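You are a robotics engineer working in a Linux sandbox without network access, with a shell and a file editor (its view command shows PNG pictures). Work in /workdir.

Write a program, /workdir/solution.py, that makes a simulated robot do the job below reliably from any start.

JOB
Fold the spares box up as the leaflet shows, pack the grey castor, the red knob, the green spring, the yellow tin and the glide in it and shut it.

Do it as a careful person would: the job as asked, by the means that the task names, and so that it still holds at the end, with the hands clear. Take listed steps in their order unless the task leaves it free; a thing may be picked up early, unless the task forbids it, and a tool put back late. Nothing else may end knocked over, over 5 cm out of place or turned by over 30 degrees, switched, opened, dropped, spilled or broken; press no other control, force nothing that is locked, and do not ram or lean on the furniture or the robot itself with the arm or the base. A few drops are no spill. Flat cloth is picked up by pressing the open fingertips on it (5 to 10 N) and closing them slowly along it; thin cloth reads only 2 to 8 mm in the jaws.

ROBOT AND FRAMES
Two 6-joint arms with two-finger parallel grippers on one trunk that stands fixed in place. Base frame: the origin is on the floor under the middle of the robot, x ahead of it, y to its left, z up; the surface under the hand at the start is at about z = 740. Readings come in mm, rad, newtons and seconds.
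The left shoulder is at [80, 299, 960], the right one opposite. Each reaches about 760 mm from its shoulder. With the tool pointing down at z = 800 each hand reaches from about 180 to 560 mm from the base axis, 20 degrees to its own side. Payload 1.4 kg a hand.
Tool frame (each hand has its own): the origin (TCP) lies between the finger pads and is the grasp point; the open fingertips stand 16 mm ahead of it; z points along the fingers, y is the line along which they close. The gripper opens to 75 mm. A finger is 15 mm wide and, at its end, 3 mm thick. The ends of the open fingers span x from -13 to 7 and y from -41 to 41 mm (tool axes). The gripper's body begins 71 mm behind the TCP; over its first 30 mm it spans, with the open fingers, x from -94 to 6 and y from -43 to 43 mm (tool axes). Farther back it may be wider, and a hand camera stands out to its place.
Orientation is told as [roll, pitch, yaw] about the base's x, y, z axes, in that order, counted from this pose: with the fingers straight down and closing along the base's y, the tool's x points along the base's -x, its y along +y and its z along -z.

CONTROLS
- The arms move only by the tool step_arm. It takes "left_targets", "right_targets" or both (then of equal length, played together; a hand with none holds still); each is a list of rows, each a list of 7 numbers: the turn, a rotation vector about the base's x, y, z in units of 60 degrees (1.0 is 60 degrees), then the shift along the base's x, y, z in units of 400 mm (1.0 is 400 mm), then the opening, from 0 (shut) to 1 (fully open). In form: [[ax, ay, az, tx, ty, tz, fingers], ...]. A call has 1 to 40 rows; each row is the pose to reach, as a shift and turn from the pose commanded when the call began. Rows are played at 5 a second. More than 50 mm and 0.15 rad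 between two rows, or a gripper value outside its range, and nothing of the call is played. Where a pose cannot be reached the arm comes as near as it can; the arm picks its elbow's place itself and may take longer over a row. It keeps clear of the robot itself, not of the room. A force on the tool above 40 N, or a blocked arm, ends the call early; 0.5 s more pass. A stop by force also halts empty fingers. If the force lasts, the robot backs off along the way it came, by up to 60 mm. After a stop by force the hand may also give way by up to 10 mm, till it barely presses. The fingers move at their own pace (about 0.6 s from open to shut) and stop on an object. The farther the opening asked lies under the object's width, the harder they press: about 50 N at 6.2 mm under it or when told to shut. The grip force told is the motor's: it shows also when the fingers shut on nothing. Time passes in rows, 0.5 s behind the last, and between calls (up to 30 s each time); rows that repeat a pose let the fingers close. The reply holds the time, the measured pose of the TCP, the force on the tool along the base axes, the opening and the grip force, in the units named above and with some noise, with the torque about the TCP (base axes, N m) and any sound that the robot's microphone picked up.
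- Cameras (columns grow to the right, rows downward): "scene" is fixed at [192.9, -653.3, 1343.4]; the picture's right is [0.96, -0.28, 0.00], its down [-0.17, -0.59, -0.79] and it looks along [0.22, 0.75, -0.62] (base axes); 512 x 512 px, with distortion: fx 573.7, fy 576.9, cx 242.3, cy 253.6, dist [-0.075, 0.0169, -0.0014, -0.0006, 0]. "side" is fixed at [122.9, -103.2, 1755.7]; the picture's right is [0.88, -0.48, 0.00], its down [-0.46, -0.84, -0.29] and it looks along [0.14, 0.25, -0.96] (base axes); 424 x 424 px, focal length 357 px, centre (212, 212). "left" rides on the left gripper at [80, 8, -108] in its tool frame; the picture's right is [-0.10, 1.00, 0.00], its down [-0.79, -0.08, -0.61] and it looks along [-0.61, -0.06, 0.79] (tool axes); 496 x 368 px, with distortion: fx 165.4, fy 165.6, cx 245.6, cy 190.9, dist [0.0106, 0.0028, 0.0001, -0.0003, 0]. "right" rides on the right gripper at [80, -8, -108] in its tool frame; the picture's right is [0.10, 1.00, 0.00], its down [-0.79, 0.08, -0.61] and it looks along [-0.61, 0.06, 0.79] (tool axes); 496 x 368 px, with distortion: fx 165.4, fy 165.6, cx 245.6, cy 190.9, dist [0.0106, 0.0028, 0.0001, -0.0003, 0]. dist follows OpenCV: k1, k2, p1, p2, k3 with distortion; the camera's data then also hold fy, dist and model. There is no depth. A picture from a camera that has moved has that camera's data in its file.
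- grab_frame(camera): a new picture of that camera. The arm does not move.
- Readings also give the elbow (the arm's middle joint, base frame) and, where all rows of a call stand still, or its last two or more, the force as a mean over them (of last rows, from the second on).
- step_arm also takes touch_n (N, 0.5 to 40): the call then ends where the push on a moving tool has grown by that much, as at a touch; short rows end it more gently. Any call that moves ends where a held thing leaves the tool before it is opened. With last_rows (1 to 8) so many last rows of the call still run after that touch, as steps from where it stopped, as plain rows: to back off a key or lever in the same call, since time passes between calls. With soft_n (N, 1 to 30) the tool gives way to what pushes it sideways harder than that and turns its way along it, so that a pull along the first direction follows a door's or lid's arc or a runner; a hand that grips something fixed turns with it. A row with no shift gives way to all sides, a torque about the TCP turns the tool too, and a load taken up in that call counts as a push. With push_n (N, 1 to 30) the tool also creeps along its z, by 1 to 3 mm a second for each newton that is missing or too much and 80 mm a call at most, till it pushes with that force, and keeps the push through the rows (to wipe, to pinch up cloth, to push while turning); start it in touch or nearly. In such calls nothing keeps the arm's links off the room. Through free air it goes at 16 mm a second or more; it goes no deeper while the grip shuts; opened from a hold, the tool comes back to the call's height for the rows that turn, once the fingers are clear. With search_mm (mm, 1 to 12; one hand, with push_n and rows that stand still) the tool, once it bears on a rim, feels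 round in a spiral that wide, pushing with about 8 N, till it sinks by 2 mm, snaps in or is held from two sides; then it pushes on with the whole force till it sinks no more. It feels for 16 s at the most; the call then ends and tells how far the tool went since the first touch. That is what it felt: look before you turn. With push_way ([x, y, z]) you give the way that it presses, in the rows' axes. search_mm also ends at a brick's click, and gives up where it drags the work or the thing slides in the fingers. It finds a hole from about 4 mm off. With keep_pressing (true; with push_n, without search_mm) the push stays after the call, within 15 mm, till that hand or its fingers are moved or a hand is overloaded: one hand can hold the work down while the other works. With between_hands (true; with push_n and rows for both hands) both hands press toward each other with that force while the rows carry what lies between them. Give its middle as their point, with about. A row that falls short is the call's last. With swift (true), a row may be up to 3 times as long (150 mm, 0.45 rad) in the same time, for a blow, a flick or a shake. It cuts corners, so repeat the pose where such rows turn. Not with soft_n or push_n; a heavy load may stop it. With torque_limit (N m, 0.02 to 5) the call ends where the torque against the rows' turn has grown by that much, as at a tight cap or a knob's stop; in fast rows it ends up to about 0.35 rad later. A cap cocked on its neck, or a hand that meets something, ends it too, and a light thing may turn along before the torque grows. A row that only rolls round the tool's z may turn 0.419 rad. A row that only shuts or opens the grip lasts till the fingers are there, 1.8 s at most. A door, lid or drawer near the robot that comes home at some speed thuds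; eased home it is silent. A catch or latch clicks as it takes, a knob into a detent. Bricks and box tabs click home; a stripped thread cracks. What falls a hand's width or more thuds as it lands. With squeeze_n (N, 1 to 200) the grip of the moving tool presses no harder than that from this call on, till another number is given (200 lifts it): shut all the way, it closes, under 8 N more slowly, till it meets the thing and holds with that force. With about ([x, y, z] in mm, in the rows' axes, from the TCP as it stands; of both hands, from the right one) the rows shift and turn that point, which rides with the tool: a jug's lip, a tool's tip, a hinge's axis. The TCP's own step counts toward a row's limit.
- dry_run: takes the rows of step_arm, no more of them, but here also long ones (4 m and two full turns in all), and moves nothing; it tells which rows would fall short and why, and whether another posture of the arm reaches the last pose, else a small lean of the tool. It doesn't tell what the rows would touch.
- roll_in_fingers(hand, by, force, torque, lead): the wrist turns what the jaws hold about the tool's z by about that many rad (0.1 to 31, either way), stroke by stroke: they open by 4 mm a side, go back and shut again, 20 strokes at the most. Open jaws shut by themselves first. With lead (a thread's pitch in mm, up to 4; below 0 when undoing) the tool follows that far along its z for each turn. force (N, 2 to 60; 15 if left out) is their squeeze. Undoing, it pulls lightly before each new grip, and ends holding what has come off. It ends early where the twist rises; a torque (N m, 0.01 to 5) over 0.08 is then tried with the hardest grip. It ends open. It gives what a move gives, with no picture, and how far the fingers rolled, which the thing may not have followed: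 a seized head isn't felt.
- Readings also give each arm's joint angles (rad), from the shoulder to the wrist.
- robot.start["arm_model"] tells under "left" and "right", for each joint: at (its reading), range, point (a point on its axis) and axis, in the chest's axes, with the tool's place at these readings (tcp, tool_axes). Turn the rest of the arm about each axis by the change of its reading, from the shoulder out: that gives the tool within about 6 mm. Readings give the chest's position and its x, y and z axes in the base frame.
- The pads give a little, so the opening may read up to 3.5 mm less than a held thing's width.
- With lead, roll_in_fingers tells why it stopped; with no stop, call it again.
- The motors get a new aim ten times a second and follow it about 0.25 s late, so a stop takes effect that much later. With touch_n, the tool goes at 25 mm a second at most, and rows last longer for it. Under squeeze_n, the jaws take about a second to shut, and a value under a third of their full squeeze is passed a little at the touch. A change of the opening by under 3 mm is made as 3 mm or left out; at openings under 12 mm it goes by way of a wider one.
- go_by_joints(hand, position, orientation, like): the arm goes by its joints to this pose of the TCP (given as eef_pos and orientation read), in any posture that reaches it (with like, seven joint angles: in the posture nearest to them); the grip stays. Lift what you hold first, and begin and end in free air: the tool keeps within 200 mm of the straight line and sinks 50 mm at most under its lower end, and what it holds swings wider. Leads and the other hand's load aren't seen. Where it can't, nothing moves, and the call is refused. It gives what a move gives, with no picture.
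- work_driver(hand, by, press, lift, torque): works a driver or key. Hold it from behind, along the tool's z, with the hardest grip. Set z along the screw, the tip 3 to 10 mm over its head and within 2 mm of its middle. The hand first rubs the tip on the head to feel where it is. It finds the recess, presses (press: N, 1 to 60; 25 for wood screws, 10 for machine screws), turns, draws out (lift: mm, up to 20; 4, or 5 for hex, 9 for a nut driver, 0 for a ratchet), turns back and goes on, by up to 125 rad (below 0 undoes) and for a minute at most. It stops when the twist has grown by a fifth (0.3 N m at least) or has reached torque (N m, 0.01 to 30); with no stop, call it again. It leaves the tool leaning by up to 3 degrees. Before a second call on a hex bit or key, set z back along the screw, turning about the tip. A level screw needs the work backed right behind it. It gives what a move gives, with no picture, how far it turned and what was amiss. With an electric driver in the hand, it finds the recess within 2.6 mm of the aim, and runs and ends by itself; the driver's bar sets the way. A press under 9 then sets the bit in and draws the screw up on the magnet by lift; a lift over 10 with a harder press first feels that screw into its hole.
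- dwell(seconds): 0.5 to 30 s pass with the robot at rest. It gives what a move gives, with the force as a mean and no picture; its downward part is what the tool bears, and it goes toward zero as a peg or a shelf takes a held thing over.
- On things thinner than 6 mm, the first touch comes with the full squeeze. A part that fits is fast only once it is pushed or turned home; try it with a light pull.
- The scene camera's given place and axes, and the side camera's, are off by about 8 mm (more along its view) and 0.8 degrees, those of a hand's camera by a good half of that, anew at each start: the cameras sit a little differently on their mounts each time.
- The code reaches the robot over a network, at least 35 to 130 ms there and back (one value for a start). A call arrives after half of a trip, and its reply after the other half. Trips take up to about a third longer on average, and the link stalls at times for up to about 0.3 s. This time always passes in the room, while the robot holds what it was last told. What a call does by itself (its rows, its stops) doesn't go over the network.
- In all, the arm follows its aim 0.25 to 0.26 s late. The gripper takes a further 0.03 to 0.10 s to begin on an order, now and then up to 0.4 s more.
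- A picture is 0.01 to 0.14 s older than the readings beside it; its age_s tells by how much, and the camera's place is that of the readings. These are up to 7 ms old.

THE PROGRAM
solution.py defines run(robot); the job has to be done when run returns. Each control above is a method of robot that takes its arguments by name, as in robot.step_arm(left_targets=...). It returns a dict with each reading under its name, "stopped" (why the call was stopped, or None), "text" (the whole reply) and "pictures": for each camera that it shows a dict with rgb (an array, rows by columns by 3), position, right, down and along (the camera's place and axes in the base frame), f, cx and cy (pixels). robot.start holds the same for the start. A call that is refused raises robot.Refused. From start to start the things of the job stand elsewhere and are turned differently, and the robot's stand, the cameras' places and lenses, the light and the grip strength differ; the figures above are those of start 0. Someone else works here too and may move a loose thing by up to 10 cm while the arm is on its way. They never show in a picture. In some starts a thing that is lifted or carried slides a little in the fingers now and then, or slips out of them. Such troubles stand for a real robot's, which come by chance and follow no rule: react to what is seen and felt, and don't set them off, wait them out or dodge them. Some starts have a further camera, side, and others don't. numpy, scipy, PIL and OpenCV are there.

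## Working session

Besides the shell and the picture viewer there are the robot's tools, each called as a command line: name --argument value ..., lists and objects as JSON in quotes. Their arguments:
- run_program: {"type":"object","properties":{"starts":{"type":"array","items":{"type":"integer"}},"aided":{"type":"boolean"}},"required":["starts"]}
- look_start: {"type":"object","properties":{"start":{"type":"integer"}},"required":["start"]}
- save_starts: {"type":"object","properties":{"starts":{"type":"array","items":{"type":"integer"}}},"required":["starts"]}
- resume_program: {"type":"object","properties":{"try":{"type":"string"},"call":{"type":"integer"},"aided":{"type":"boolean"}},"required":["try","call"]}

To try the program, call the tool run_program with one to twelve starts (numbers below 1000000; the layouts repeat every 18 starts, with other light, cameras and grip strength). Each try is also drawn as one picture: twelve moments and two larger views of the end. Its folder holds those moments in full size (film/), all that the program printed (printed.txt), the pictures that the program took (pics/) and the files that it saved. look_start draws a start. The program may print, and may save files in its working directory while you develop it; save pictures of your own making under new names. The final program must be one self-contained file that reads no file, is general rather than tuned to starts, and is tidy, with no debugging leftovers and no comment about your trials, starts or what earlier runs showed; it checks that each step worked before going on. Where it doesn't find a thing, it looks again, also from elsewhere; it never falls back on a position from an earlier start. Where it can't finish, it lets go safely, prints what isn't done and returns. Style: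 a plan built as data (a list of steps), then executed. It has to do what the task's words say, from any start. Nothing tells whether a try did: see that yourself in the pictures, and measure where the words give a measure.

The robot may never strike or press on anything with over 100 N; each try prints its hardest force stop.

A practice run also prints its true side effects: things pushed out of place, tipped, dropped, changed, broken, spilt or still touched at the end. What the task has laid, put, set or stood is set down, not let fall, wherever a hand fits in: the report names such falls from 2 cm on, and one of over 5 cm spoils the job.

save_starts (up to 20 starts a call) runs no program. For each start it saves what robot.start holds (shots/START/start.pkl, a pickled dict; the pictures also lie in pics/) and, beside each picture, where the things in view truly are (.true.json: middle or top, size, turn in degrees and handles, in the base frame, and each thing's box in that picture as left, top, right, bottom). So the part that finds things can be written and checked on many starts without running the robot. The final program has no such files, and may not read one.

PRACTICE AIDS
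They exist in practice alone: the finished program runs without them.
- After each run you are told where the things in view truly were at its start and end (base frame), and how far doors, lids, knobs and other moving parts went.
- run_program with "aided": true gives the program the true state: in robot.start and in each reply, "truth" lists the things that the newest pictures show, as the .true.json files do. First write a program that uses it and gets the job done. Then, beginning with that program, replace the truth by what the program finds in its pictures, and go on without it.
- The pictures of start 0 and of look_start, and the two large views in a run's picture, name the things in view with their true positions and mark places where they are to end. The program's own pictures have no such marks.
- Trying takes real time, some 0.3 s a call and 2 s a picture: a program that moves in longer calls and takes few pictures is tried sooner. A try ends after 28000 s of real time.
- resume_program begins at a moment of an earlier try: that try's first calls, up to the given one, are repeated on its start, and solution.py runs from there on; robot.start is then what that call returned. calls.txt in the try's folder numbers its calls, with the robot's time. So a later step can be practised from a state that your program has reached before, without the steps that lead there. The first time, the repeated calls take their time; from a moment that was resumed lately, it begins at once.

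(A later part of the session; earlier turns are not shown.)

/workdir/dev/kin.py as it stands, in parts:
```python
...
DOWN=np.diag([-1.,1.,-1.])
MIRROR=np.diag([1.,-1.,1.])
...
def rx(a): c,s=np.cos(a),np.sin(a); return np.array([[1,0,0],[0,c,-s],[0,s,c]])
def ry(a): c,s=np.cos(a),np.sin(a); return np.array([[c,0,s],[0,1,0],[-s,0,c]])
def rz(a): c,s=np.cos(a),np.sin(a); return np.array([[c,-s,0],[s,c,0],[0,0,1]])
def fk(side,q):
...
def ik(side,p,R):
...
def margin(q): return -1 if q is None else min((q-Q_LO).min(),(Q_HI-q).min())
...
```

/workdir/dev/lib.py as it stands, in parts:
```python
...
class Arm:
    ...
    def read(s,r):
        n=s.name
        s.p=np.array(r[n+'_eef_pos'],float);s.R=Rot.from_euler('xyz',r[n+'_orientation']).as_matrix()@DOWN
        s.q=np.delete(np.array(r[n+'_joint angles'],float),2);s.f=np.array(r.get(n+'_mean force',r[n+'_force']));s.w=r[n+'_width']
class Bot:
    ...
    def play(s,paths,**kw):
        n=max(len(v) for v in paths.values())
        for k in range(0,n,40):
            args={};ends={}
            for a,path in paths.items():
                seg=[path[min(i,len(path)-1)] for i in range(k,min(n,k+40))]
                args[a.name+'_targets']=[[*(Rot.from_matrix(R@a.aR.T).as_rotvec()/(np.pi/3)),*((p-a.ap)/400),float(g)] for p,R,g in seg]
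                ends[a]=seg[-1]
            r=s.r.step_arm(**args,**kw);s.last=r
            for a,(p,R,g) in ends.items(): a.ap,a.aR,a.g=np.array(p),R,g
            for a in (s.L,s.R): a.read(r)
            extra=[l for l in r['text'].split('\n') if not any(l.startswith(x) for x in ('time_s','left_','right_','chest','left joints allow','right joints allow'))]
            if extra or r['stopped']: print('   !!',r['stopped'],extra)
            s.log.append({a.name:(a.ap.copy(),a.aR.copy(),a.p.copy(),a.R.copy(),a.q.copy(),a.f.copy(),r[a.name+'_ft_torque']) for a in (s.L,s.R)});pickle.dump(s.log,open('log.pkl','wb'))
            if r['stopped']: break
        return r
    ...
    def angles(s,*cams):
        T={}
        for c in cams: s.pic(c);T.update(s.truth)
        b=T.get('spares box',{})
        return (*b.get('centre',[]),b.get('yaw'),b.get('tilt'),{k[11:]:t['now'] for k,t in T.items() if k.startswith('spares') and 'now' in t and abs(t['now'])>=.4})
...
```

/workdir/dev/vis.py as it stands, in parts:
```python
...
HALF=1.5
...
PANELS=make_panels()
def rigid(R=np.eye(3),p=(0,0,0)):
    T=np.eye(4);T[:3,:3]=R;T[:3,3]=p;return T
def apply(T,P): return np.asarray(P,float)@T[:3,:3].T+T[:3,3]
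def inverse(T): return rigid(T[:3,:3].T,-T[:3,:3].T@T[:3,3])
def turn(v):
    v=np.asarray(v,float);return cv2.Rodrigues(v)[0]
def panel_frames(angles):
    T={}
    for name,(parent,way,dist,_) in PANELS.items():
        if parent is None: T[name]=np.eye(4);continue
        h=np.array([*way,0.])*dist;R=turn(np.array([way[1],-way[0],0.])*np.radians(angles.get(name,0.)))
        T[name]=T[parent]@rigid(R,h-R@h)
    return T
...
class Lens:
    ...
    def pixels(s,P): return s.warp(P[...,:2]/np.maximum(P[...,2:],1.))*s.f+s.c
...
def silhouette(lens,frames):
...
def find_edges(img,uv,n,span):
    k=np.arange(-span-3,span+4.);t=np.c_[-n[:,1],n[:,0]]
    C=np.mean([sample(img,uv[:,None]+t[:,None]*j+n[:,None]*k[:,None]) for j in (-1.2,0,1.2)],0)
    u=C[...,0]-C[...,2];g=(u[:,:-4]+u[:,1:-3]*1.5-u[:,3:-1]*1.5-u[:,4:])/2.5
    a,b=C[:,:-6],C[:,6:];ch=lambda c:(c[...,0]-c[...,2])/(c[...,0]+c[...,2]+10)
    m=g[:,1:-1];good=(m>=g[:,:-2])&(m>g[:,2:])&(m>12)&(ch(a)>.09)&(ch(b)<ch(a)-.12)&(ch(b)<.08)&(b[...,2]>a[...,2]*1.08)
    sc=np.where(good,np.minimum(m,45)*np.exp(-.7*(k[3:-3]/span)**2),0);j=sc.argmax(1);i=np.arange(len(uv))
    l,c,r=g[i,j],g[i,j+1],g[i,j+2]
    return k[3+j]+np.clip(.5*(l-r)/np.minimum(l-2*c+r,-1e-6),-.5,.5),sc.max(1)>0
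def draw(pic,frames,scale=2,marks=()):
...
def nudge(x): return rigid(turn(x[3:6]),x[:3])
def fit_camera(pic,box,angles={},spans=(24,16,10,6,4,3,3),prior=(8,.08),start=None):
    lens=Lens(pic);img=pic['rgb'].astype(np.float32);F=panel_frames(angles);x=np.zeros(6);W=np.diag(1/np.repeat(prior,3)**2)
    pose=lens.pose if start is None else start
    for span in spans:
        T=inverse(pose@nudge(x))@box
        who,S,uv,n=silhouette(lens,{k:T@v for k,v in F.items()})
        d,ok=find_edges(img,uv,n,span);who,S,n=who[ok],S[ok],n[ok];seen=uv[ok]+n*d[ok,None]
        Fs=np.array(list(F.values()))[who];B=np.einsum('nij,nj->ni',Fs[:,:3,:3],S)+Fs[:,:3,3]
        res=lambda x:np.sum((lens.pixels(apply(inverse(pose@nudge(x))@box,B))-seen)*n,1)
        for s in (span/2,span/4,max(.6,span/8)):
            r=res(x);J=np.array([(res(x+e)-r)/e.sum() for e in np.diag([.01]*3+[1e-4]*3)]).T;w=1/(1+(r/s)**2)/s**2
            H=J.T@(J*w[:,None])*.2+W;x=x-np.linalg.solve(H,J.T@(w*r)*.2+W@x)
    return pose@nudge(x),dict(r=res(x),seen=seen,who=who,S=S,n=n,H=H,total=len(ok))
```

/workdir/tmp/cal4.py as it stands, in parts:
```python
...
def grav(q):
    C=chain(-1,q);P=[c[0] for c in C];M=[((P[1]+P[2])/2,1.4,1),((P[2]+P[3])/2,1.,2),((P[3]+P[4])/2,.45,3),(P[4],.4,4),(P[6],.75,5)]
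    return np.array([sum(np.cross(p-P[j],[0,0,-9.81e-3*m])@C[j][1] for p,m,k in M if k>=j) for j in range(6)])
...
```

```bash
cd /workdir && cat > tmp/cal5.py <<'E'
import sys;sys.path.insert(0,'dev')
from vis import *
import pickle
from scipy.optimize import least_squares
exec(open('tmp/cal4.py').read().split('for run in fits')[0])
np.set_printoptions(precision=1)
for run in fits:
    b,D=pickle.load(open(f'runs/{run}/cal.pkl','rb'))
    for name,side in (('left',1),('right',-1)):
        rows=[d for d in D[1:] if d[0]==name]
        lag=np.array([ik(side,*d[4])-ik(side,*d[3][:2]) for d in rows])*1e3;ff=np.array([d[5][2] for d in rows])*1e3;G=np.array([grav(d[2]) for d in rows])
        print(run,name,'q model err',np.abs([ik(side,*d[3][:2])-d[2] for d in rows]).max(0)*1e3,'tcp err',np.std([d[3][0]-d[5][0] for d in rows],0),np.mean([d[3][0]-d[5][0] for d in rows],0))
        for j in range(6):
            A=np.c_[np.ones(len(ff)),np.sign(ff[:,j])*(abs(ff[:,j])>3),G[:,j]-G[:,j].mean()];c=np.linalg.lstsq(A,lag[:,j],rcond=1e-3)[0];print('    ',j,c,'%.1f'%np.std(lag[:,j]-A@c),end='')
        print()
# fingertips
def fingertip(gray,u,v,r=14):
    u,v=int(u),int(v);W=gray[v-r:v+r+8,u-r:u+r+1];bg=np.median(W[:r//2]);fg=np.percentile(W[-8:],15)
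    if bg<fg*1.5+10: return None
    n,lab=cv2.connectedComponents((W<(bg+fg)/2).astype(np.uint8));k=np.bincount(lab[-1],minlength=n)[1:].argmax()+1
    M=cv2.dilate((lab==k).astype(np.uint8),np.ones((5,5)))>0;t=np.flatnonzero((lab==k).any(1))[0]
    if not 4<t<len(W)-8: return None
    ring=(cv2.dilate(M.astype(np.uint8),np.ones((5,5)))>0)&~M;ring[t+8:]=False;bg=np.median(W[ring])
    if np.std(W[ring])>.1*bg: return None
    fg=np.median(W[t+4:t+9][(cv2.erode((lab==k).astype(np.uint8),np.ones((3,3)))>0)[t+4:t+9]])
    A=np.clip((bg-W)/(bg-fg),0,1)*M;w=A.sum(1);v0=np.interp(2.,np.maximum.accumulate(w[:t+6]),np.arange(t+6));c=A@np.arange(2*r+1)/np.maximum(w,1e-6)
    return np.array([u-r+np.mean(np.interp(v0+np.arange(2,6),np.arange(len(c)),c)),v-r+v0])
def tips(pic,p,R):
    L=Lens(pic);g=pic['rgb'].astype(np.float32).mean(2)
    uv=L.pixels(apply(inverse(L.pose)@rigid(R,p),[[6,-39,15],[6,39,15]]));o=[fingertip(g,*x) for x in uv]
    return None if any(x is None for x in o) else (np.array(o)-uv).ravel()
np.set_printoptions(precision=2)
for run in fits:
    b,D=pickle.load(open(f'runs/{run}/cal.pkl','rb'))
    for name in('left','right'):
        o=[tips(d[1],*d[3][:2]) for d in D[1:] if d[0]==name and d[3][2]>74];n=len(o);o=np.array([x for x in o if x is not None]);print(run,name,len(o),n,np.median(o,0),o.std(0))
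for name in('left','right'):
    O=[]
    for i in range(18):
        s=pickle.load(open(f'shots/{i}/start.pkl','rb'));pic=s['pictures'][name]
        R=Rot.from_euler('xyz',s[name+'_orientation']).as_matrix()@DOWN
        O.append(tips(pic,np.array(s[name+'_eef_pos']),R))
        if i<3: print(pic['f'],pic['cx'],pic['cy'],inverse(rigid(R,s[name+'_eef_pos']))@Lens(pic).pose[:,3],pic['rgb'].shape)
    O=np.array([o for o in O if o is not None]);print(name,len(O),O.mean(0),O.std(0))
E
python3 tmp/cal5.py
```

```text
012_start13 left q model err [1.7 2.9 5.9 4.  2.8 1.4] tcp err [0.9 1.  1.7] [-0.2  0.1  0.1]
     0 [0.  3.6 0. ] 1.8     1 [-0.  13.2  0.8] 5.2     2 [-2.4 10.3  1.4] 7.1     3 [1.3 7.1 2.1] 4.1     4 [ 0.4  4.1 -2.4] 2.3     5 [-0.9  4.9 -0. ] 2.5
012_start13 right q model err [1.5 1.4 2.8 2.5 2.1 1.8] tcp err [0.8 0.8 1.4] [-0.5 -0.1  0.3]
     0 [0.1 3.2 0. ] 2.0     1 [-0. 11. -0.] 4.8     2 [-0.3  6.1  2. ] 6.9     3 [-1.7  1.7 -8.3] 5.2     4 [1.  6.5 4. ] 2.2     5 [-0.1  6.8 -0. ] 2.8
012_start3 left q model err [1.5 1.8 2.1 2.5 2.1 2.7] tcp err [1.  0.8 0.8] [-0.4  0.3  0.3]
     0 [-0.6  3.   0. ] 1.8     1 [1.4 8.6 0.8] 4.1     2 [-1.4  9.1 -2.1] 5.1     3 [-0.8  7.2  6. ] 5.2     4 [-1.1  6.  -3.6] 1.6     5 [-0.2  5.9 -0. ] 2.4
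012_start3 right q model err [1.5 2.3 2.4 3.2 1.3 1.7] tcp err [1.  0.8 1.3] [-0.5 -0.2 -0.2]
     0 [-0.3  2.7  0. ] 2.3     1 [-1.7 11.7 -0.6] 3.9     2 [1.7 7.2 0.2] 5.0     3 [ -3.7   2.2 -10.6] 4.4     4 [ -0.5   7.8 -13.3] 2.8     5 [-0.1  5.3  0. ] 3.2
012_start13 left 9 11 [-0.89  0.48 -0.55  0.81] [0.24 0.36 2.98 1.23]
012_start13 right 8 9 [ 2.15  0.2  -1.59 -0.59] [0.51 0.46 0.26 0.26]
012_start3 left 11 12 [-3.39 -1.39 -3.12 -1.74] [0.25 0.22 0.37 0.29]
012_start3 right 9 12 [-2.44  0.57 -2.73  0.1 ] [0.93 1.9  0.27 0.16]
165.4 245.6 190.9 [  79.58    7.25 -107.81    1.  ] (368, 496, 3)
165.4 245.6 190.9 [  79.75    8.26 -107.3     1.  ] (368, 496, 3)
165.4 245.6 190.9 [  79.67    7.6  -107.62    1.  ] (368, 496, 3)
left 17 [-1.4  -0.17  0.86 -0.3 ] [3.07 2.59 3.98 2.73]
165.4 245.6 190.9 [  80.04   -7.75 -107.59    1.  ] (368, 496, 3)
165.4 245.6 190.9 [  79.43   -7.89 -107.8     1.  ] (368, 496, 3)
165.4 245.6 190.9 [  79.57   -8.14 -106.87    1.  ] (368, 496, 3)
right 14 [-3.38 -0.56 -0.93 -0.58] [3.82 2.44 3.62 2.42]
```

```bash
cd /workdir && cat > tmp/cal6.py <<'E'
exec(open('tmp/cal5.py').read().split('for run in fits:\n    b,D')[0])
src=open('tmp/cal5.py').read();exec(src[src.index('def fingertip'):src.index('np.set_printoptions(precision=2)')])
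np.set_printoptions(precision=2)
A=[]
for run in fits:
    b,D=pickle.load(open(f'runs/{run}/cal.pkl','rb'));box=rigid(rz(np.radians(b['yaw'])),[*b['centre'][:2],741.5])
    for name,side in (('left',1),('right',-1)):
        rows=[(d,T,np.linalg.cholesky(np.linalg.inv(np.linalg.inv(o['H'])+np.diag([.3]*3+[.002]*3)**2)).T,grav(d[2]),inverse(rigid(*fk(side,d[2])[::-1]))@Lens(d[1]).pose) for d,(T,o) in zip(D[1:],fits[run]) if d[0]==name]
        o=np.median([x for x in [tips(d[1],*d[3][:2]) for d,*_ in rows if d[3][2]>74] if x is not None],0)
        d=rows[0][0];L=Lens(d[1]);M=inverse(L.pose)@rigid(d[3][1],d[3][0]);A.append((side,rows,L,M,L.pixels(apply(M,[[6,-39,15],[6,39,15]])).ravel()+o))
sc=np.r_[np.tile([.04]*6+[4]*3+[.008]*3,4),[.01]*4,[.005]*6,[.5,.5,.006]*2,[2,.7,1.]]
def res(x,raw=False):
    out=[];sag=np.r_[0,x[48:52],0];bl=x[52:58];R=[]
    for k,(side,rows,L,M,uv) in enumerate(A):
        y=x[12*k:12*k+12];bx=x[58+3*(k//2):61+3*(k//2)];c=np.array([400,0,0.]);Bx=rigid(np.eye(3),c)@nudge(np.r_[bx[:2],0,0,0,bx[2]])@rigid(np.eye(3),-c)
        for d,T,W,g,C in rows:
            Tm=Bx@rigid(*fk(side,d[2]+y[:6]+sag*g+bl*np.tanh(d[5][2]*1e3))[::-1])@C@nudge(y[6:12])
            E=inverse(T)@Tm;e=np.r_[E[:3,3],cv2.Rodrigues(E[:3,:3])[0].ravel()];out.append(W@e);R.append(np.r_[T[:3,:3]@e[:3],np.degrees(T[:3,:3]@e[3:])])
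        out.append((L.pixels(apply(inverse(nudge(y[6:12]))@M,np.array([[6,-40,15.3],[6,40,15.3]])+x[64:]*[[1,-1,1],[1,1,1]])).ravel()-uv)/.3)
    return np.array(R) if raw else np.r_[np.concatenate(out),x/sc]
s=least_squares(res,np.zeros(67),loss='soft_l1',x_scale=sc,max_nfev=25);x=s.x
print(s.cost,np.median(abs(res(x,1)),0)*1.5)
for k in range(4): y=x[12*k:12*k+12];print(np.degrees(y[:6]),y[6:9],np.degrees(y[9:]))
print('sag',x[48:52]*1e3,'bl',x[52:58]*1e3,'box',x[58:64],'tip',x[64:])
E
time python3 tmp/cal6.py
```

```text
247.54282723742568 [0.9  1.23 0.74 0.28 0.22 0.15]
[-0.32 -1.17  0.81  0.75  1.38 -3.45] [ 0.85 -1.46 -1.84] [-0.27 -0.2   0.09]
[ 0.27 -1.51  1.35 -1.19 -0.29  3.83] [-0.59  1.1  -9.64] [0.01 0.1  0.32]
[-0.5  -1.6   1.4  -1.94  1.48  2.51] [ 2.35  1.5  -2.99] [-0.06  0.17  0.16]
[ 0.55 -0.96  0.28 -2.58  0.61  2.08] [ 2.23 -0.4  -5.06] [-0.23 -0.02  0.23]
sag [ 1.36  0.17  6.1  13.61] bl [-2.69 -0.66 -0.16  0.39 -0.73 -0.52] box [ 3.32 -6.54 -0.   -5.9  -3.87 -0.01] tip [ 0.08 -0.02 -0.11]
real	0m11.694s
user	0m14.169s
sys	0m0.044s
```

```bash
cd /workdir && python3 - <<'E'
s=open('tmp/cal6.py').read()
s=s[:s.index('sc=np.r_')]+'''
def solve(base,sagp):
    sc=np.r_[np.tile([.04]*6+[4]*3+[.008]*3+list(base),4),sagp,[.005]*6]
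    def res(x,raw=False):
        out=[];sag=np.r_[0,x[72:76],0];bl=x[76:82];R=[]
        for k,(side,rows,L,M,uv) in enumerate(A):
            y=x[18*k:18*k+18];c=np.array([60,300*side,960.]);Bx=rigid(np.eye(3),c)@nudge(y[12:])@rigid(np.eye(3),-c)
            for d,T,W,g,C in rows:
                Tm=Bx@rigid(*fk(side,d[2]+y[:6]+sag*g+bl*np.tanh(d[5][2]*1e3))[::-1])@C@nudge(y[6:12])
                E=inverse(T)@Tm;e=np.r_[E[:3,3],cv2.Rodrigues(E[:3,:3])[0].ravel()];e2=W@e;out.append(e2/(1+e2**2/9)**.25);R.append(np.r_[T[:3,:3]@e[:3],np.degrees(T[:3,:3]@e[3:])])
            out.append((L.pixels(apply(inverse(nudge(y[6:12]))@M,np.array([[6,-40,15.3],[6,40,15.3]]))).ravel()-uv)/.3)
        return np.array(R) if raw else np.r_[np.concatenate(out),x/sc]
    s=least_squares(res,np.zeros(82),x_scale=sc,max_nfev=8);x=s.x
    print('cost',s.cost,np.median(abs(res(x,1)),0)*1.5)
    for k in range(4): y=x[18*k:18*k+18];print(np.degrees(y[:6]),y[6:9],np.degrees(y[9:12]),y[12:15],np.degrees(y[15:]))
    print('sag',x[72:76]*1e3,'bl',x[76:82]*1e3)
solve([.5]*3+[1e-4]*2+[.006],[.01]*4)
solve([5]*3+[.01]*3,[.01]*4)
'''
open('tmp/cal7.py','w').write(s)
E
time python3 tmp/cal7.py
```

```text
cost 423.4506604505374 [1.12 1.78 0.98 0.31 0.22 0.16]
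[-0.   -1.16  0.39  0.94  1.39 -3.31] [ 1.1  -0.89 -1.26] [-0.09 -0.24  0.09] [ 2.2  -2.88 -1.37] [-0. -0.  0.]
[-0.38 -1.61  1.37 -0.97 -0.35  3.45] [-0.77  0.89 -9.57] [-0.07  0.17  0.31] [ 0.64 -2.32 -0.28] [-0.   -0.   -0.01]
[ 0.33 -1.79  1.76 -2.02  1.45  2.55] [ 2.17  1.56 -3.09] [-0.08  0.25  0.15] [-0.71  0.62  0.16] [ 0.   -0.   -0.01]
[ 0.47 -1.52  1.48 -3.08  0.74  2.75] [ 2.23 -0.59 -5.56] [-0.34  0.02  0.18] [-3.2  -0.98  0.78] [-0.   -0.    0.01]
sag [ 1.49 -0.2   5.56 10.84] bl [-2.67 -0.67 -0.36  0.22 -0.93 -0.64]
cost 129.58899013393335 [0.89 1.07 0.7  0.12 0.16 0.1 ]
[-0.13 -0.46  0.47  1.47  0.99 -3.43] [ 0.8  -0.98 -2.55] [-0.26 -0.12  0.08] [ 3.26 -5.06 -5.4 ] [-0.09 -0.97  0.01]
[ 0.12 -1.04  1.18 -0.98 -0.97  3.91] [-0.37  1.17 -9.76] [ 0.01 -0.02  0.42] [ 1.31 -6.2  -1.4 ] [-0.53 -0.71  0.01]
[ 0.31 -0.62  1.2  -1.66  0.84  2.53] [ 1.68  1.53 -2.85] [-0.07  0.45  0.14] [-3.13  1.98 -1.52] [ 0.07 -1.04 -0.02]
[-0.05 -0.32  0.2  -2.62  0.32  2.25] [ 2.28 -0.42 -4.05] [-0.15 -0.05  0.27] [-11.06  -1.57   0.44] [-0.13 -0.53 -0.  ]
sag [ 1.13 -0.68  7.64 15.94] bl [-2.55 -0.52  0.11  0.16 -0.85 -0.76]
real	0m9.357s
user	0m10.982s
sys	0m0.056s
```

```bash
cd /workdir && python3 - <<'E'
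s=open('tmp/cal6.py').read()
s=s[:s.index('sc=np.r_')]+'''
def fk2(side,q,e):
    H=np.pi/2
    A=rz(q[0]);p=np.array([60.,-300,960])+A@[20+e[0],e[1],0]
    A=A@rx(e[6])@ry(q[1]);p=p+A@[0,0,264+e[2]]
    A=A@rx(e[7])@rz(e[8])@ry(q[2]-H);p=p+A@[245+e[3],0,60]
    A=A@rx(e[9])@rz(e[10])@ry(q[3]-H);p=p+A@[0,0,-74+e[4]]
    A=A@rz(e[11])@rx(H-q[4])@rz(-q[5]);p=p+A@[-44,0,-166.3+e[5]]
    R=A@DOWN
    return (MIRROR@p,MIRROR@R@MIRROR) if side>0 else (p,R)
def solve(ex,sg):
    N=36;sc=np.r_[np.tile([.04]*6+[4]*3+[.008]*3+[5]*3+[.01]*3+ex+sg,4),[.004]*4,[.005]*6]
    def res(x,raw=False):
        out=[];sag=np.r_[0,x[4*N:4*N+4],0];bl=x[4*N+4:];R=[]
        for k,(side,rows,L,M,uv) in enumerate(A):
            y=x[N*k:N*k+N];key=np.r_[y,x[4*N:]].tobytes()
            if key not in cache:
                o=[];Rk=[];c=np.array([60,300*side,960.]);Bx=rigid(np.eye(3),c)@nudge(y[12:18])@rigid(np.eye(3),-c)
                for d,T,W,g,C in rows:
                    Tm=Bx@rigid(*fk2(side,d[2]+y[:6]+sag*g+(bl+y[30:36])*np.tanh(d[5][2]*1e3),y[18:30])[::-1])@C@nudge(y[6:12])
                    E=inverse(T)@Tm;e=np.r_[E[:3,3],cv2.Rodrigues(E[:3,:3])[0].ravel()];e2=W@e;o.append(e2/(1+e2**2/9)**.25);Rk.append(np.r_[T[:3,:3]@e[:3],np.degrees(T[:3,:3]@e[3:])])
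                o.append((L.pixels(apply(inverse(nudge(y[6:12]))@M,np.array([[6,-40,15.3],[6,40,15.3]]))).ravel()-uv)/.3);cache[key]=o,Rk
            out+=cache[key][0];R+=cache[key][1]
        return np.array(R) if raw else np.r_[np.concatenate(out),x/sc]
    s=least_squares(res,np.zeros(4*N+10),x_scale=sc,max_nfev=8);x=s.x
    print('cost',s.cost,np.median(abs(res(x,1)),0)*1.5)
    for k in range(4): y=x[N*k:N*k+N];print(np.degrees(y[:6]),y[12:15],np.degrees(y[15:18]),y[18:24],np.degrees(y[24:30]),y[30:]*1e3)
    print('sag',x[4*N:4*N+4]*1e3,'bl',x[4*N+4:]*1e3)
cache={}
solve([2]*6+[1e-5]*6,[1e-5]*6)
solve([2]*6+[.005]*6,[.001]*6)
'''
open('tmp/cal8.py','w').write(s)
E
time python3 tmp/cal8.py
```

```text
cost 110.43408704928808 [0.75 0.78 0.66 0.12 0.18 0.09]
[-0.21 -0.75  0.47  1.51  1.07 -3.54] [ 3.98 -4.93 -6.92] [-0.08 -0.85  0.01] [-0.47  1.09  0.11 -0.03 -0.27  1.59] [ 0.  0.  0. -0. -0.  0.] [-0. -0.  0. -0.  0.  0.]
[ 0.15 -0.94  0.91 -0.54 -0.97  3.98] [-1.32 -7.32 -3.81] [-0.38 -0.94  0.01] [ 1.68 -0.84  1.61  1.42  0.27  0.2 ] [-0. -0. -0.  0. -0. -0.] [ 0.  0. -0.  0. -0. -0.]
[ 0.21 -0.65  1.06 -1.57  0.86  2.41] [-3.01  2.51 -2.98] [ 0.05 -1.01 -0.01] [-0.17  1.16 -0.08  1.16  1.12  1.59] [ 0.  0.  0.  0. -0.  0.] [-0.  0. -0.  0.  0. -0.]
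[ 0.05 -0.6   0.59 -2.63  0.29  2.36] [-11.9   -2.34  -0.12] [-0.09 -0.68  0.  ] [ 1.95 -0.52  1.55  0.59 -1.78  0.83] [-0. -0. -0. -0. -0. -0.] [ 0.  0. -0.  0. -0.  0.]
sag [ 1.28 -0.46  5.29  5.92] bl [-2.64 -0.64 -0.08  0.05 -1.1  -0.75]
cost 99.17171159658629 [0.74 0.73 0.6  0.13 0.17 0.07]
[-0.22 -0.53  0.36  1.47  1.18 -3.42] [ 3.62 -4.7  -6.23] [-0.12 -0.95  0.01] [-0.35  0.35 -0.26  0.33 -0.22  1.77] [ 0.08  0.06  0.19  0.01 -0.1   0.19] [-0.15 -0.19  0.72  0.06  0.27 -0.15]
[ 0.09 -1.01  0.95 -0.53 -1.04  3.94] [-1.37 -6.99 -4.05] [-0.37 -0.95  0.01] [ 1.62 -0.37  1.79  1.49  0.2   0.21] [ 0.03 -0.08 -0.05 -0.02 -0.   -0.02] [ 0.04 -0.1  -0.08  0.15 -0.06  0.03]
[ 0.2  -0.91  1.24 -1.56  0.93  2.45] [-3.02  2.23 -3.79] [ 0.01 -0.98 -0.01] [0.34 0.63 0.37 0.97 0.54 1.81] [ 0.01  0.06  0.07 -0.   -0.08  0.06] [ 0.09  0.26 -0.41 -0.07  0.3  -0.2 ]
[ 0.09 -0.67  0.61 -2.62  0.14  2.25] [-11.65  -2.09   0.4 ] [-0.09 -0.64  0.01] [ 1.46  0.14  1.56  1.02 -1.83  0.64] [ 0.05 -0.09 -0.17 -0.09 -0.01 -0.2 ] [-0.09 -0.   -0.24 -0.14 -0.55  0.3 ]
sag [ 1.3  -0.38  5.4   6.06] bl [-2.58 -0.59 -0.18 -0.02 -1.09 -0.78]
real	0m6.345s
user	0m7.980s
sys	0m0.096s
```

```bash
cd /workdir && head -5 runs/012_start13/calls.txt && ls runs/012_start13 && cat > tmp/cal9.py <<'E'
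exec(open('tmp/cal4.py').read().split('for run in fits')[0])
np.set_printoptions(precision=4)
for run in fits:
    b,D=pickle.load(open(f'runs/{run}/cal.pkl','rb'))
    for name in('left','right'):
        M=np.array([inverse(rigid(d[3][1],d[3][0]))@Lens(d[1]).pose for d in D[1:] if d[0]==name]);print(name,M[:,:3,3].mean(0),M[:,:3,3].std(0),Rot.from_matrix(M[:,:3,:3]).mean().as_rotvec())
E
python3 tmp/cal9.py; python3 -c "
import pickle;print(pickle.load(open('/workdir/shots/13/start.pkl','rb'))['text'][:1500])"
```

```text
1 1.0 s step_arm
2 3.3 s step_arm
3 4.3 s step_arm
4 6.5 s step_arm
5 6.5 s grab_frame
cal.pkl
calls.txt
film
film.png
log.pkl
pics
printed.txt
solution.py
left [  79.7909    7.2497 -107.685 ] [0.4163 0.2324 0.144 ] [-0.497  -0.5473  1.6024]
right [  79.8968   -7.4496 -107.7329] [0.2386 0.1964 0.1294] [-0.5338 -0.4844  1.4157]
left [  79.5014    7.9358 -107.6494] [0.2377 0.2752 0.1912] [-0.4963 -0.5465  1.6024]
right [  80.0344   -7.8429 -107.7494] [0.1174 0.2722 0.1524] [-0.5346 -0.4842  1.4155]
time_s: 0.0
left_eef_pos: [315.9, 106.3, 952.6]
left_orientation: [-0.007, -0.003, -0.004]
left_force: [-0.5, 0.2, 0.1]
left_ft_torque: [-0.05, 0.03, -0.03]
left_width: 75.0
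left_grip_force: 0.1
left_joint angles: [0.571, 0.325, 0.0, 1.555, 1.257, 1.566, 0.569]
left_elbow: [146.9, 244.1, 1210.0]
right_eef_pos: [356.9, -166.6, 952.1]
right_orientation: [0.007, 0.002, 0.004]
right_force: [-0.1, 0.2, -0.3]
right_ft_torque: [0.02, 0.0, 0.01]
right_width: 75.0
right_grip_force: 0.0
right_joint angles: [0.37, 0.363, 0.0, 1.506, 1.272, 1.564, 0.367]
right_elbow: [166.0, -259.0, 1207.1]
chest position: [-0.1, -0.1, 960.2]
chest axes: [[1.0, 0.0, 0.0], [0.0, 1.0, 0.0], [0.0, 0.0, 1.0]]
```

```bash
cd /workdir && cat > dev/core.py <<'E'
from vis import *
import pickle,os,time
TABLE=740.
KP=np.array([75,72,75,21,18,15.]);DRAG=np.array([3.5,10,7,5,6,6.])*1e-3
SAG=np.array([1.,1.1,.3,5,6,3])*1e-3;PLAY=np.array([2.6,.6,0,0,1,.7])*1e-3
CAL_SD=np.array([.01,.012,.015,.035,.03,.05,4,4,5,.008,.008,.008,5,5,5,.008,.008,.003])
CAL_0=np.array([0,-.011,.012,0,0,0,0,0,0,0,0,0,0,0,-2,0,-.014,0.])
HINGES=[n for n in PANELS if n!='base' and not n.startswith('tab')]
def rotvec(R): return Rot.from_matrix(R).as_rotvec()
def blend(A,B,u): return rigid(turn(rotvec(B[:3,:3]@A[:3,:3].T)*u)@A[:3,:3],A[:3,3]+(B[:3,3]-A[:3,3])*u)
def gap(A,B): return np.linalg.norm(A[:3,3]-B[:3,3]),np.linalg.norm(rotvec(B[:3,:3]@A[:3,:3].T))
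def links(q):
    H=np.pi/2;A=rz(q[0]);p=np.array([60.,-300,960]);P=[p];Z=[A[:,2]]
    p=p+A@[20,0,0];P.append(p);Z.append(A[:,1])
    A=A@ry(q[1]);p=p+A@[0,0,264];P.append(p);Z.append(A[:,1])
    A=A@ry(q[2]-H);p=p+A@[245,0,60];P.append(p);Z.append(A[:,1])
    A=A@ry(q[3]-H);p=p+A@[0,0,-74];P.append(p);Z.append(-A[:,0])
    A=A@rx(H-q[4]);P.append(p);Z.append(-A[:,2])
    return np.array(P),np.array(Z)
def weight(q):
    P,Z=links(q);C=np.array([P[0],(P[1]+P[2])/2,(P[2]+P[3])/2,(P[3]+P[4])/2,P[4],P[4]+70*Z[5]]);m=np.array([0,1.4,1,.45,.4,.75])*9.81e-3
    M=np.cumsum(m[::-1])[::-1];S=np.cumsum((C*m[:,None])[::-1],0)[::-1]-P*M[:,None]
    return S[:,0]*Z[:,1]-S[:,1]*Z[:,0]
def pose_of(side,q): p,R=fk(side,q);return rigid(R,p)
def joints_of(side,T): return ik(side,T[:3,3],T[:3,:3])
class Unreachable(Exception): pass
class Arm:
    def __init__(s,name,reply,cal):
        s.name=name;s.side=1 if name=='left' else -1;s.cal=cal;s.way=np.zeros(6);s.push=np.zeros(3);s.at=np.array([0,0,16.]);s.g=75.
        s.read(reply);s.aim=s.tail=s.told.copy();s.rows=[];s.plan=s.pose();s.last_q=s.q
    def read(s,r):
        n=s.name;s.told=rigid(Rot.from_euler('xyz',r[n+'_orientation']).as_matrix()@DOWN,r[n+'_eef_pos'])
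        s.q=joints_of(s.side,s.told)
        if s.q is None: s.q=np.delete(np.array(r[n+'_joint angles'],float),2)
        s.force=np.array(r.get(n+'_mean force',r[n+'_force']));s.width=r[n+'_width']
    def stand(s,cal):
        c=np.array([60,300*s.side,960.]);R=turn(cal[15:18]);return rigid(R,c+cal[12:15]-R@c)
    def effort(s,q,T,push):
        m=MIRROR if s.side>0 else np.eye(3);P,Z=links(q)
        return np.sum(np.cross(Z,m@apply(T,s.at)-P)*(m@push),1)*1e-3
    def slack(s,q,T,push):
        tau=s.effort(q,T,push);return SAG*(weight(q)-tau)-PLAY*np.clip(s.way+tau/.3,-1,1),tau
    def pose(s,cal=None,give=None):
        cal=s.cal if cal is None else cal;give=s.slack(s.q,s.told,s.push)[0] if give is None else give
        return s.stand(cal)@pose_of(s.side,s.q+cal[:6]+give)
    def joints(s,T):
        q=joints_of(s.side,inverse(s.stand(s.cal))@T)
        return None if q is None else q-s.cal[:6]
    def to(s,T,push=(0,0,0),g=None,step=30,at=None,turn_step=.11):
        push=np.array(push,float);s.g=s.g if g is None else g
        if at is not None: s.at=np.array(at,float)
        d,a=gap(s.plan,T);n=int(max(d/step,a/turn_step,np.linalg.norm(push-s.push)/5))+1;off=rigid(np.eye(3),s.at)
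        for u in np.arange(1,n+1)/n:
            Tu=blend(s.plan@off,T@off,u)@inverse(off);q=s.joints(Tu)
            if margin(q)<0: raise Unreachable(f'{s.name} {Tu[:3,3]} {q}')
            s.way=np.clip(s.way+(q-s.last_q)*3/DRAG,-1,1);s.last_q=q
            give,tau=s.slack(q,Tu,s.push+(push-s.push)*u);aim=pose_of(s.side,q-give+tau/KP+DRAG*s.way)
            d,a=gap(s.tail,aim);m=int(max(d/48,a/.145))+1
            s.rows+=[(blend(s.tail,aim,k/m),s.g) for k in range(1,m+1)];s.tail=aim
        s.plan,s.push=T,push;return s
    def wait(s,n=1): s.rows+=[(s.tail,s.g)]*n;return s
    def tip(s,at=None): return apply(s.pose(),s.at if at is None else at)
def fingertip(gray,u,v,r=14):
    u,v=int(u),int(v);W=gray[v-r:v+r+8,u-r:u+r+1];bg=np.median(W[:r//2]);fg=np.percentile(W[-8:],15)
    if bg<fg*1.5+10: return None
    n,lab=cv2.connectedComponents((W<(bg+fg)/2).astype(np.uint8));F=(lab==np.bincount(lab[-1],minlength=n)[1:].argmax()+1).astype(np.uint8)
    M=cv2.dilate(F,np.ones((5,5)));t=np.flatnonzero(F.any(1))[0]
    if not 4<t<len(W)-9: return None
    ring=cv2.dilate(M,np.ones((5,5)))>M;ring[t+8:]=False;bg=np.median(W[ring]);core=cv2.erode(F,np.ones((3,3)))[t+4:t+9]>0
    if np.std(W[ring])>.08*bg or not core.any(): return None
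    A=np.clip((bg-W)/(bg-np.median(W[t+4:t+9][core])),0,1)*M;w=A.sum(1);v0=np.interp(2.,np.maximum.accumulate(w[:t+6]),np.arange(t+6));c=A@np.arange(2*r+1)/np.maximum(w,1e-6)
    return np.array([u-r+np.mean(np.interp(v0+np.arange(2,6),np.arange(len(c)),c)),v-r+v0])
TIPS=np.array([[6,-40,16.5],[6,40,16.5]])
class Bot:
    def __init__(s,robot):
        s.robot=robot;s.calls=0;n=3+len(HINGES)
        s.x=np.r_[np.zeros(n),CAL_0,CAL_0,np.zeros(6)];s.P=np.diag(np.r_[np.ones(3),np.full(n-3,.2),CAL_SD,CAL_SD,np.ones(6)]**2)
        s.slot={'left':np.arange(n,n+18),'right':np.arange(n+18,n+36)}
        s.L=Arm('left',robot.start,CAL_0);s.R=Arm('right',robot.start,CAL_0);s.arms=(s.L,s.R);s.truth={}
    def call(s,name,**kw):
        r=getattr(s.robot,name)(**kw);s.calls+=1;s.reply=r
        for a in s.arms: a.read(r)
        return r
    def run(s,**kw):
        for a in s.arms:
            if a.rows: a.wait(0)
        n=max(len(a.rows) for a in s.arms);r=None
        for k in range(0,n,40):
            args={};ends={}
            for a in s.arms:
                if len(a.rows)<=k: continue
                seg=[a.rows[min(i,len(a.rows)-1)] for i in range(k,min(n,k+40))]
                args[a.name+'_targets']=[[*rotvec(T[:3,:3]@a.aim[:3,:3].T)/(np.pi/3),*(T[:3,3]-a.aim[:3,3])/400,g/75] for T,g in seg];ends[a]=seg[-1][0]
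            r=s.call('step_arm',**args,**kw)
            for a,T in ends.items(): a.aim=T
            extra=[l for l in r['text'].split('\n') if not l.startswith(('time_s','left_','right_','chest','left joints allow','right joints allow'))]
            if extra or r['stopped']: print('   !!',s.calls,r['stopped'],extra)
            if r['stopped']: break
        for a in s.arms: a.rows=[]
        return r
    def box(s,x=None):
        x=s.x if x is None else x;return rigid(rz(x[2]),[x[0],x[1],TABLE])
    def angles(s,x=None): return dict(zip(HINGES,(s.x if x is None else x)[3:]))
    def expect(s,i,value,sd):
        s.x[i]=value;s.P[i,:]=0;s.P[:,i]=0;s.P[i,i]=np.square(sd)
    def bent(s,name,value,sd): s.expect(3+HINGES.index(name),value,sd)
    def loosen(s,mm=2): s.P[[0,1,2],[0,1,2]]+=np.array([mm,mm,mm/150])**2
    def look(s,a):
        r=s.call('grab_frame',camera=a.name);pic=r['pictures'][a.name];s.truth={t['name']:t for t in r.get('truth',[])}
        lens=Lens(pic);img=pic['rgb'].astype(np.float32);I=s.slot[a.name];N=np.arange(len(s.x)-6,len(s.x));s.expect(N,0,[.7]*3+[.002]*3)
        mount=inverse(a.told)@lens.pose;give=a.slack(a.q,a.told,a.push)[0]
        if a.width>74:
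            uv=lens.pixels(apply(inverse(mount),TIPS))
            for T,u in zip(TIPS,uv):
                seen=fingertip(img.mean(2),*u)
                if seen is None: continue
                h=lambda x:lens.pixels(apply(inverse(mount@nudge(x[I[6:12]])),T));e=seen-h(s.x);J=np.zeros((2,len(s.x)))
                for i in I[6:12]: d=np.eye(len(s.x))[i]*1e-4;J[:,i]=(h(s.x+d)-h(s.x))/1e-4
                S=J@s.P@J.T+np.eye(2)*.5**2
                if e@np.linalg.solve(S,e)<14: K=s.P@J.T@np.linalg.inv(S);s.x=s.x+K@e;s.P=s.P-K@S@K.T
        camera=lambda x:a.pose(x[I],give)@mount@nudge(x[I[6:12]])@nudge(x[N])
        view=lambda x:inverse(camera(x))@s.box(x)@rigid(np.eye(3),[0,0,HALF])
        x0=s.x.copy();x=x0.copy();W=np.linalg.inv(s.P);C=s.P;n_ang=len(HINGES);rigid_part=[0,1,2,*I,*N]
        for it in range(7):
            F=panel_frames(s.angles(x));V=view(x)
            who,S,uv,n=silhouette(lens,{k:V@T for k,T in F.items()})
            if len(uv)<8: break
            def points(F): Fs=np.array(list(F.values()))[who];return np.einsum('nij,nj->ni',Fs[:,:3,:3],S)+Fs[:,:3,3]
            B=points(F);J=np.zeros((len(uv),len(x)))
            for i in rigid_part: d=np.eye(len(x))[i]*1e-5;J[:,i]=np.sum((lens.pixels(apply(view(x+d),B))-uv)*n,1)/1e-5
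            for i in range(3,3+n_ang): d=np.eye(len(x))[i]*1e-3;J[:,i]=np.sum((lens.pixels(apply(V,points(panel_frames(s.angles(x+d)))))-uv)*n,1)/1e-3
            sd=lambda C:np.sqrt(np.sum((J@C)*J,1))
            span=np.clip(2.5*np.maximum(sd(s.P)*.6**it,sd(C)),3,28)
            d,ok=find_edges(img,uv,n,span);Jo,d,span=J[ok],d[ok],span[ok];dx=np.zeros(len(x))
            for k in (2,3,5):
                sg=np.maximum(span/k,.6);w=.2/sg**2/(1+((d-Jo@dx)/sg)**2)**1.5
                H=W+Jo.T@(Jo*w[:,None]);dx=np.linalg.solve(H,Jo.T@(w*d)-W@(x-x0))
            x=x+dx;C=np.linalg.inv(H);s.fit=(int(np.sum(abs(d-Jo@dx)<1)),len(d),len(ok));s.marks=uv[ok]+n[ok]*d[:,None]
        s.x,s.P=x,(C+C.T)/2
        for b in s.arms: b.cal=s.x[s.slot[b.name]]
        s.shot=(pic,view(x));s.cam=camera(x)
        if os.environ.get('DRAW','1')=='1': cv2.imwrite(f'v{s.calls:03d}.jpg',draw(pic,{k:view(x)@T for k,T in panel_frames(s.angles()).items()},2,s.marks))
        return pic
    def true(s,*cams):
        T=dict(s.truth)
        for c in cams: T.update({t['name']:t for t in s.call('grab_frame',camera=c).get('truth',[])})
        s.truth={};b=T.get('spares box',{})
        return ' '.join(map(str,[*b.get('centre',[]),b.get('yaw'),b.get('tilt'),*[f"{k[11:].replace('left ','-').replace('right ','+')}={t['now']}" for k,t in sorted(T.items()) if k.startswith('spares') and 'now' in t and abs(t['now'])>=.4]]))
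    def save(s):
        r,s.robot=s.robot,None;pickle.dump(s,open(f'state{s.calls}.pkl','wb'));s.robot=r;print('saved',s.calls)
def resume(robot,run,call):
    import glob
    s=pickle.load(open(glob.glob(f'/workdir/runs/{run}*/state{call}.pkl')[0],'rb'));s.robot=robot;return s
def hand(yaw,lx=0,ly=0):
    return turn(np.radians([ly,-lx,0]))@rz(np.radians(yaw))@DOWN
def place(R,p,at=(0,0,16)): return rigid(R,np.array(p,float)-R@np.array(at,float))
E
python3 - <<'E'
s=open('/workdir/dev/vis.py').read()
s=s.replace("k=np.arange(-span-3,span+4.);t=","span=np.broadcast_to(span,len(uv))[:,None];top=np.ceil(span.max());k=np.arange(-top-3,top+4.);t=")
s=s.replace("sc=np.where(good,","sc=np.where(good&(abs(k[3:-3])<=span),")
open('/workdir/dev/vis.py','w').write(s)
E
cat > solution.py <<'E'
import sys; sys.path.insert(0,'/workdir/dev')
from core import *
def calibrate(B):
    c=B.x[:2]
    for k,(dx,dy,z,yaw,lx,ly) in enumerate([(0,150,900,0,0,0),(-60,120,850,-60,0,-15),(-40,170,830,30,20,0),(-100,110,810,-30,0,10),(0,110,820,-80,15,0),(-60,190,860,0,0,0)]):
        for a in B.arms:
            a.to(place(hand(yaw*a.side,lx,ly*a.side),[c[0]+dx,c[1]+dy*a.side,z]),step=40).wait(2)
        B.run()
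        for a in B.arms: B.look(a);print(a.name,B.fit,B.x[:2],np.degrees(B.x[2]).round(2),np.degrees(a.cal[:6]),a.cal[6:9],a.cal[12:15])
def run(robot):
    B=Bot(robot);L,R=B.arms
    b=[t for t in robot.start['truth'] if t['name']=='spares box'][0]
    B.expect([0,1,2],[*b['centre'][:2],np.radians(b['yaw'])],[3,3,.01])
    calibrate(B);B.save()
    for a in B.arms:
        for X,Y,yaw in ((-40,30,0),(40,-30,-70)):
            W=B.box();Rr=hand(yaw*a.side)
            a.to(W@place(Rr,[X,Y*a.side+40,50]),g=0).to(W@place(Rr,[X,Y*a.side+40,8]),step=10).wait(1);B.run();print(a.name,apply(inverse(W),a.tip()))
            a.to(W@place(Rr,[X,Y*a.side+40,-5]),step=3).wait(1);B.run();print('   down',apply(inverse(W),a.tip()),a.force)
            a.to(W@place(Rr,[X,Y*a.side+40,3]),push=(0,0,-20)).wait(2);B.run();print('   push',apply(inverse(W),a.tip()),a.force)
            a.to(W@place(Rr,[X,Y*a.side+40,3])).to(W@place(Rr,[X,Y*a.side+40,50]));B.run()
        a.to(W@place(hand(0),[-60,200*a.side,120]),g=75);B.run()
E
```

```text
(no output)
```

run_program --starts '[13]' --aided true

```text
start 13: the program crashed; ended at 2 s after 2 calls; force stops 0; side effects: none; picture: runs/013_start13/film.png
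truly, at the start (base frame, mm): spares box middle [447.0, -7.0, 741.0], turned -8.0 degrees; grey castor middle [350.0, -300.0, 760.0], turned -85.0 degrees; spares box inside top [447.0, -6.0, 743.0], turned -8.0 degrees; red knob middle [505.0, -276.0, 756.0], turned -177.0 degrees; green spring middle [330.0, -375.0, 753.0], turned -130.0 degrees; yellow tin middle [299.0, 302.0, 751.0], turned 9.0 degrees; glide middle [272.0, 389.0, 760.0], turned 79.0 degrees; spares box left back ear middle [340.0, 112.0, 741.0], turned to 0.0 degrees (shut 90.0, open 0.0); spares box inner wall middle [423.0, -168.0, 741.0], turned to -0.0 degrees (shut 90.0, open 0.0); spares box wall top middle [427.0, -139.0, 741.0], turned to -0.0 degrees (shut 90.0, open 0.0); spares box left front ear middle [310.0, -91.0, 741.0], turned to -0.0 degrees (shut 90.0, open 0.0); spares box front wall middle [432.0, -110.0, 741.0], turned to -0.0 degrees (shut 90.0, open 0.0); spares box left side middle [325.0, 11.0, 741.0], turned to 0.0 degrees (shut 90.0, open 0.0); grey castor wheels middle [327.0, -302.0, 760.0], turned to -0.0 degrees (shut 0.0, open 360.0); spares box left lid wing middle [366.0, 211.0, 741.0], turned to 0.0 degrees (shut 90.0, open 0.0); spares box back wall middle [462.0, 95.0, 741.0], turned to -0.0 degrees (shut 90.0, open 0.0)
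truly, at the end (base frame, mm): spares box middle [447.0, -7.0, 741.0], turned -8.0 degrees; grey castor middle [350.0, -300.0, 760.0], turned -85.0 degrees; spares box inside top [447.0, -6.0, 743.0], turned -8.0 degrees; red knob middle [505.0, -276.0, 756.0], turned -177.0 degrees; green spring middle [330.0, -375.0, 753.0], turned -130.0 degrees; yellow tin middle [299.0, 302.0, 751.0], turned 9.0 degrees; glide middle [272.0, 389.0, 760.0], turned 79.0 degrees; spares box inner wall middle [423.0, -168.0, 741.0], turned to -0.0 degrees (shut 90.0, open 0.0); spares box wall top middle [427.0, -139.0, 741.0], turned to -0.0 degrees (shut 90.0, open 0.0); spares box front wall middle [432.0, -110.0, 741.0], turned to -0.0 degrees (shut 90.0, open 0.0); spares box lid middle [477.0, 192.0, 741.0], turned to 0.0 degrees (shut 90.0, open 0.0); spares box back wall middle [462.0, 95.0, 741.0], turned to -0.0 degrees (shut 90.0, open 0.0); spares box right front ear middle [553.0, -127.0, 741.0], turned to -0.0 degrees (shut 90.0, open 0.0); spares box left lid wing middle [366.0, 211.0, 741.0], turned to 0.0 degrees (shut 90.0, open 0.0); spares box left back ear middle [340.0, 112.0, 741.0], turned to 0.0 degrees (shut 90.0, open 0.0); spares box right lid wing middle [588.0, 178.0, 741.0], turned to 0.0 degrees (shut 90.0, open 0.0)
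truly, parts that move: spares box left back ear turns from 90 (shut) to 0 (open) degrees: 0 at the start, 0 to 0 on the way, 0 at the end; spares box inner wall turns from 90 (shut) to 0 (open) degrees: -0 at the start, -0 to -0 on the way, -0 at the end; spares box wall top turns from 90 (shut) to 0 (open) degrees: -0 at the start, -0 to -0 on the way, -0 at the end; spares box left front ear turns from 90 (shut) to 0 (open) degrees: -0 at the start, -0 to -0 on the way, -0 at the end; spares box front wall turns from 90 (shut) to 0 (open) degrees: -0 at the start, -0 to -0 on the way, -0 at the end; spares box left side turns from 90 (shut) to 0 (open) degrees: 0 at the start, 0 to 0 on the way, 0 at the end; grey castor wheels turns from 0 (shut) to 360 (open) degrees: -0 at the start, -0 to -0 on the way, -0 at the end; spares box left lid wing turns from 90 (shut) to 0 (open) degrees: 0 at the start, 0 to 0 on the way, 0 at the end
Traceback (most recent call last):
  File "solution.py", line 14, in run
    calibrate(B);B.save()
    ~~~~~~~~~^^^
  File "solution.py", line 9, in calibrate
    for a in B.arms: B.look(a);print(a.name,B.fit,B.x[:2],np.degrees(B.x[2]).round(2),np.degrees(a.cal[:6]),a.cal[6:9],a.cal[12:15])
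                     ~~~~~~^^^
  File "/workdir/dev/core.py", line 109, in look
    r=s.call('grab_frame',camera=a.name);pic=r['pictures'][a.name];s.truth={t['name']:t for t in r.get('truth',[])}
  File "/workdir/dev/core.py", line 82, in call
    for a in s.arms: a.read(r)
                     ~~~~~~^^^
  File "/workdir/dev/core.py", line 32, in read
    n=s.name;s.told=rigid(Rot.from_euler('xyz',r[n+'_orientation']).as_matrix()@DOWN,r[n+'_eef_pos'])
                                               ~^^^^^^^^^^^^^^^^^^
KeyError: 'left_orientation'
```

```bash
cd /workdir && python3 - <<'E'
s=open('/workdir/dev/core.py').read()
s=s.replace("        for a in s.arms: a.read(r)\n        return r","        if name!='grab_frame':\n            for a in s.arms: a.read(r)\n        return r")
s=s.replace("mount=inverse(a.told)@lens.pose;give","mount=MOUNT[a.name];a.told=lens.pose@inverse(mount);a.q=joints_of(a.side,a.told);give")
s=s.replace("TIPS=np","MOUNT={'left':rigid(turn([-.4967,-.5469,1.6024]),[79.8,7.7,-107.7]),'right':rigid(turn([-.5342,-.4843,1.4156]),[79.8,-7.7,-107.7])}\nTIPS=np")
open('/workdir/dev/core.py','w').write(s)
E
```

```text
(no output)
```

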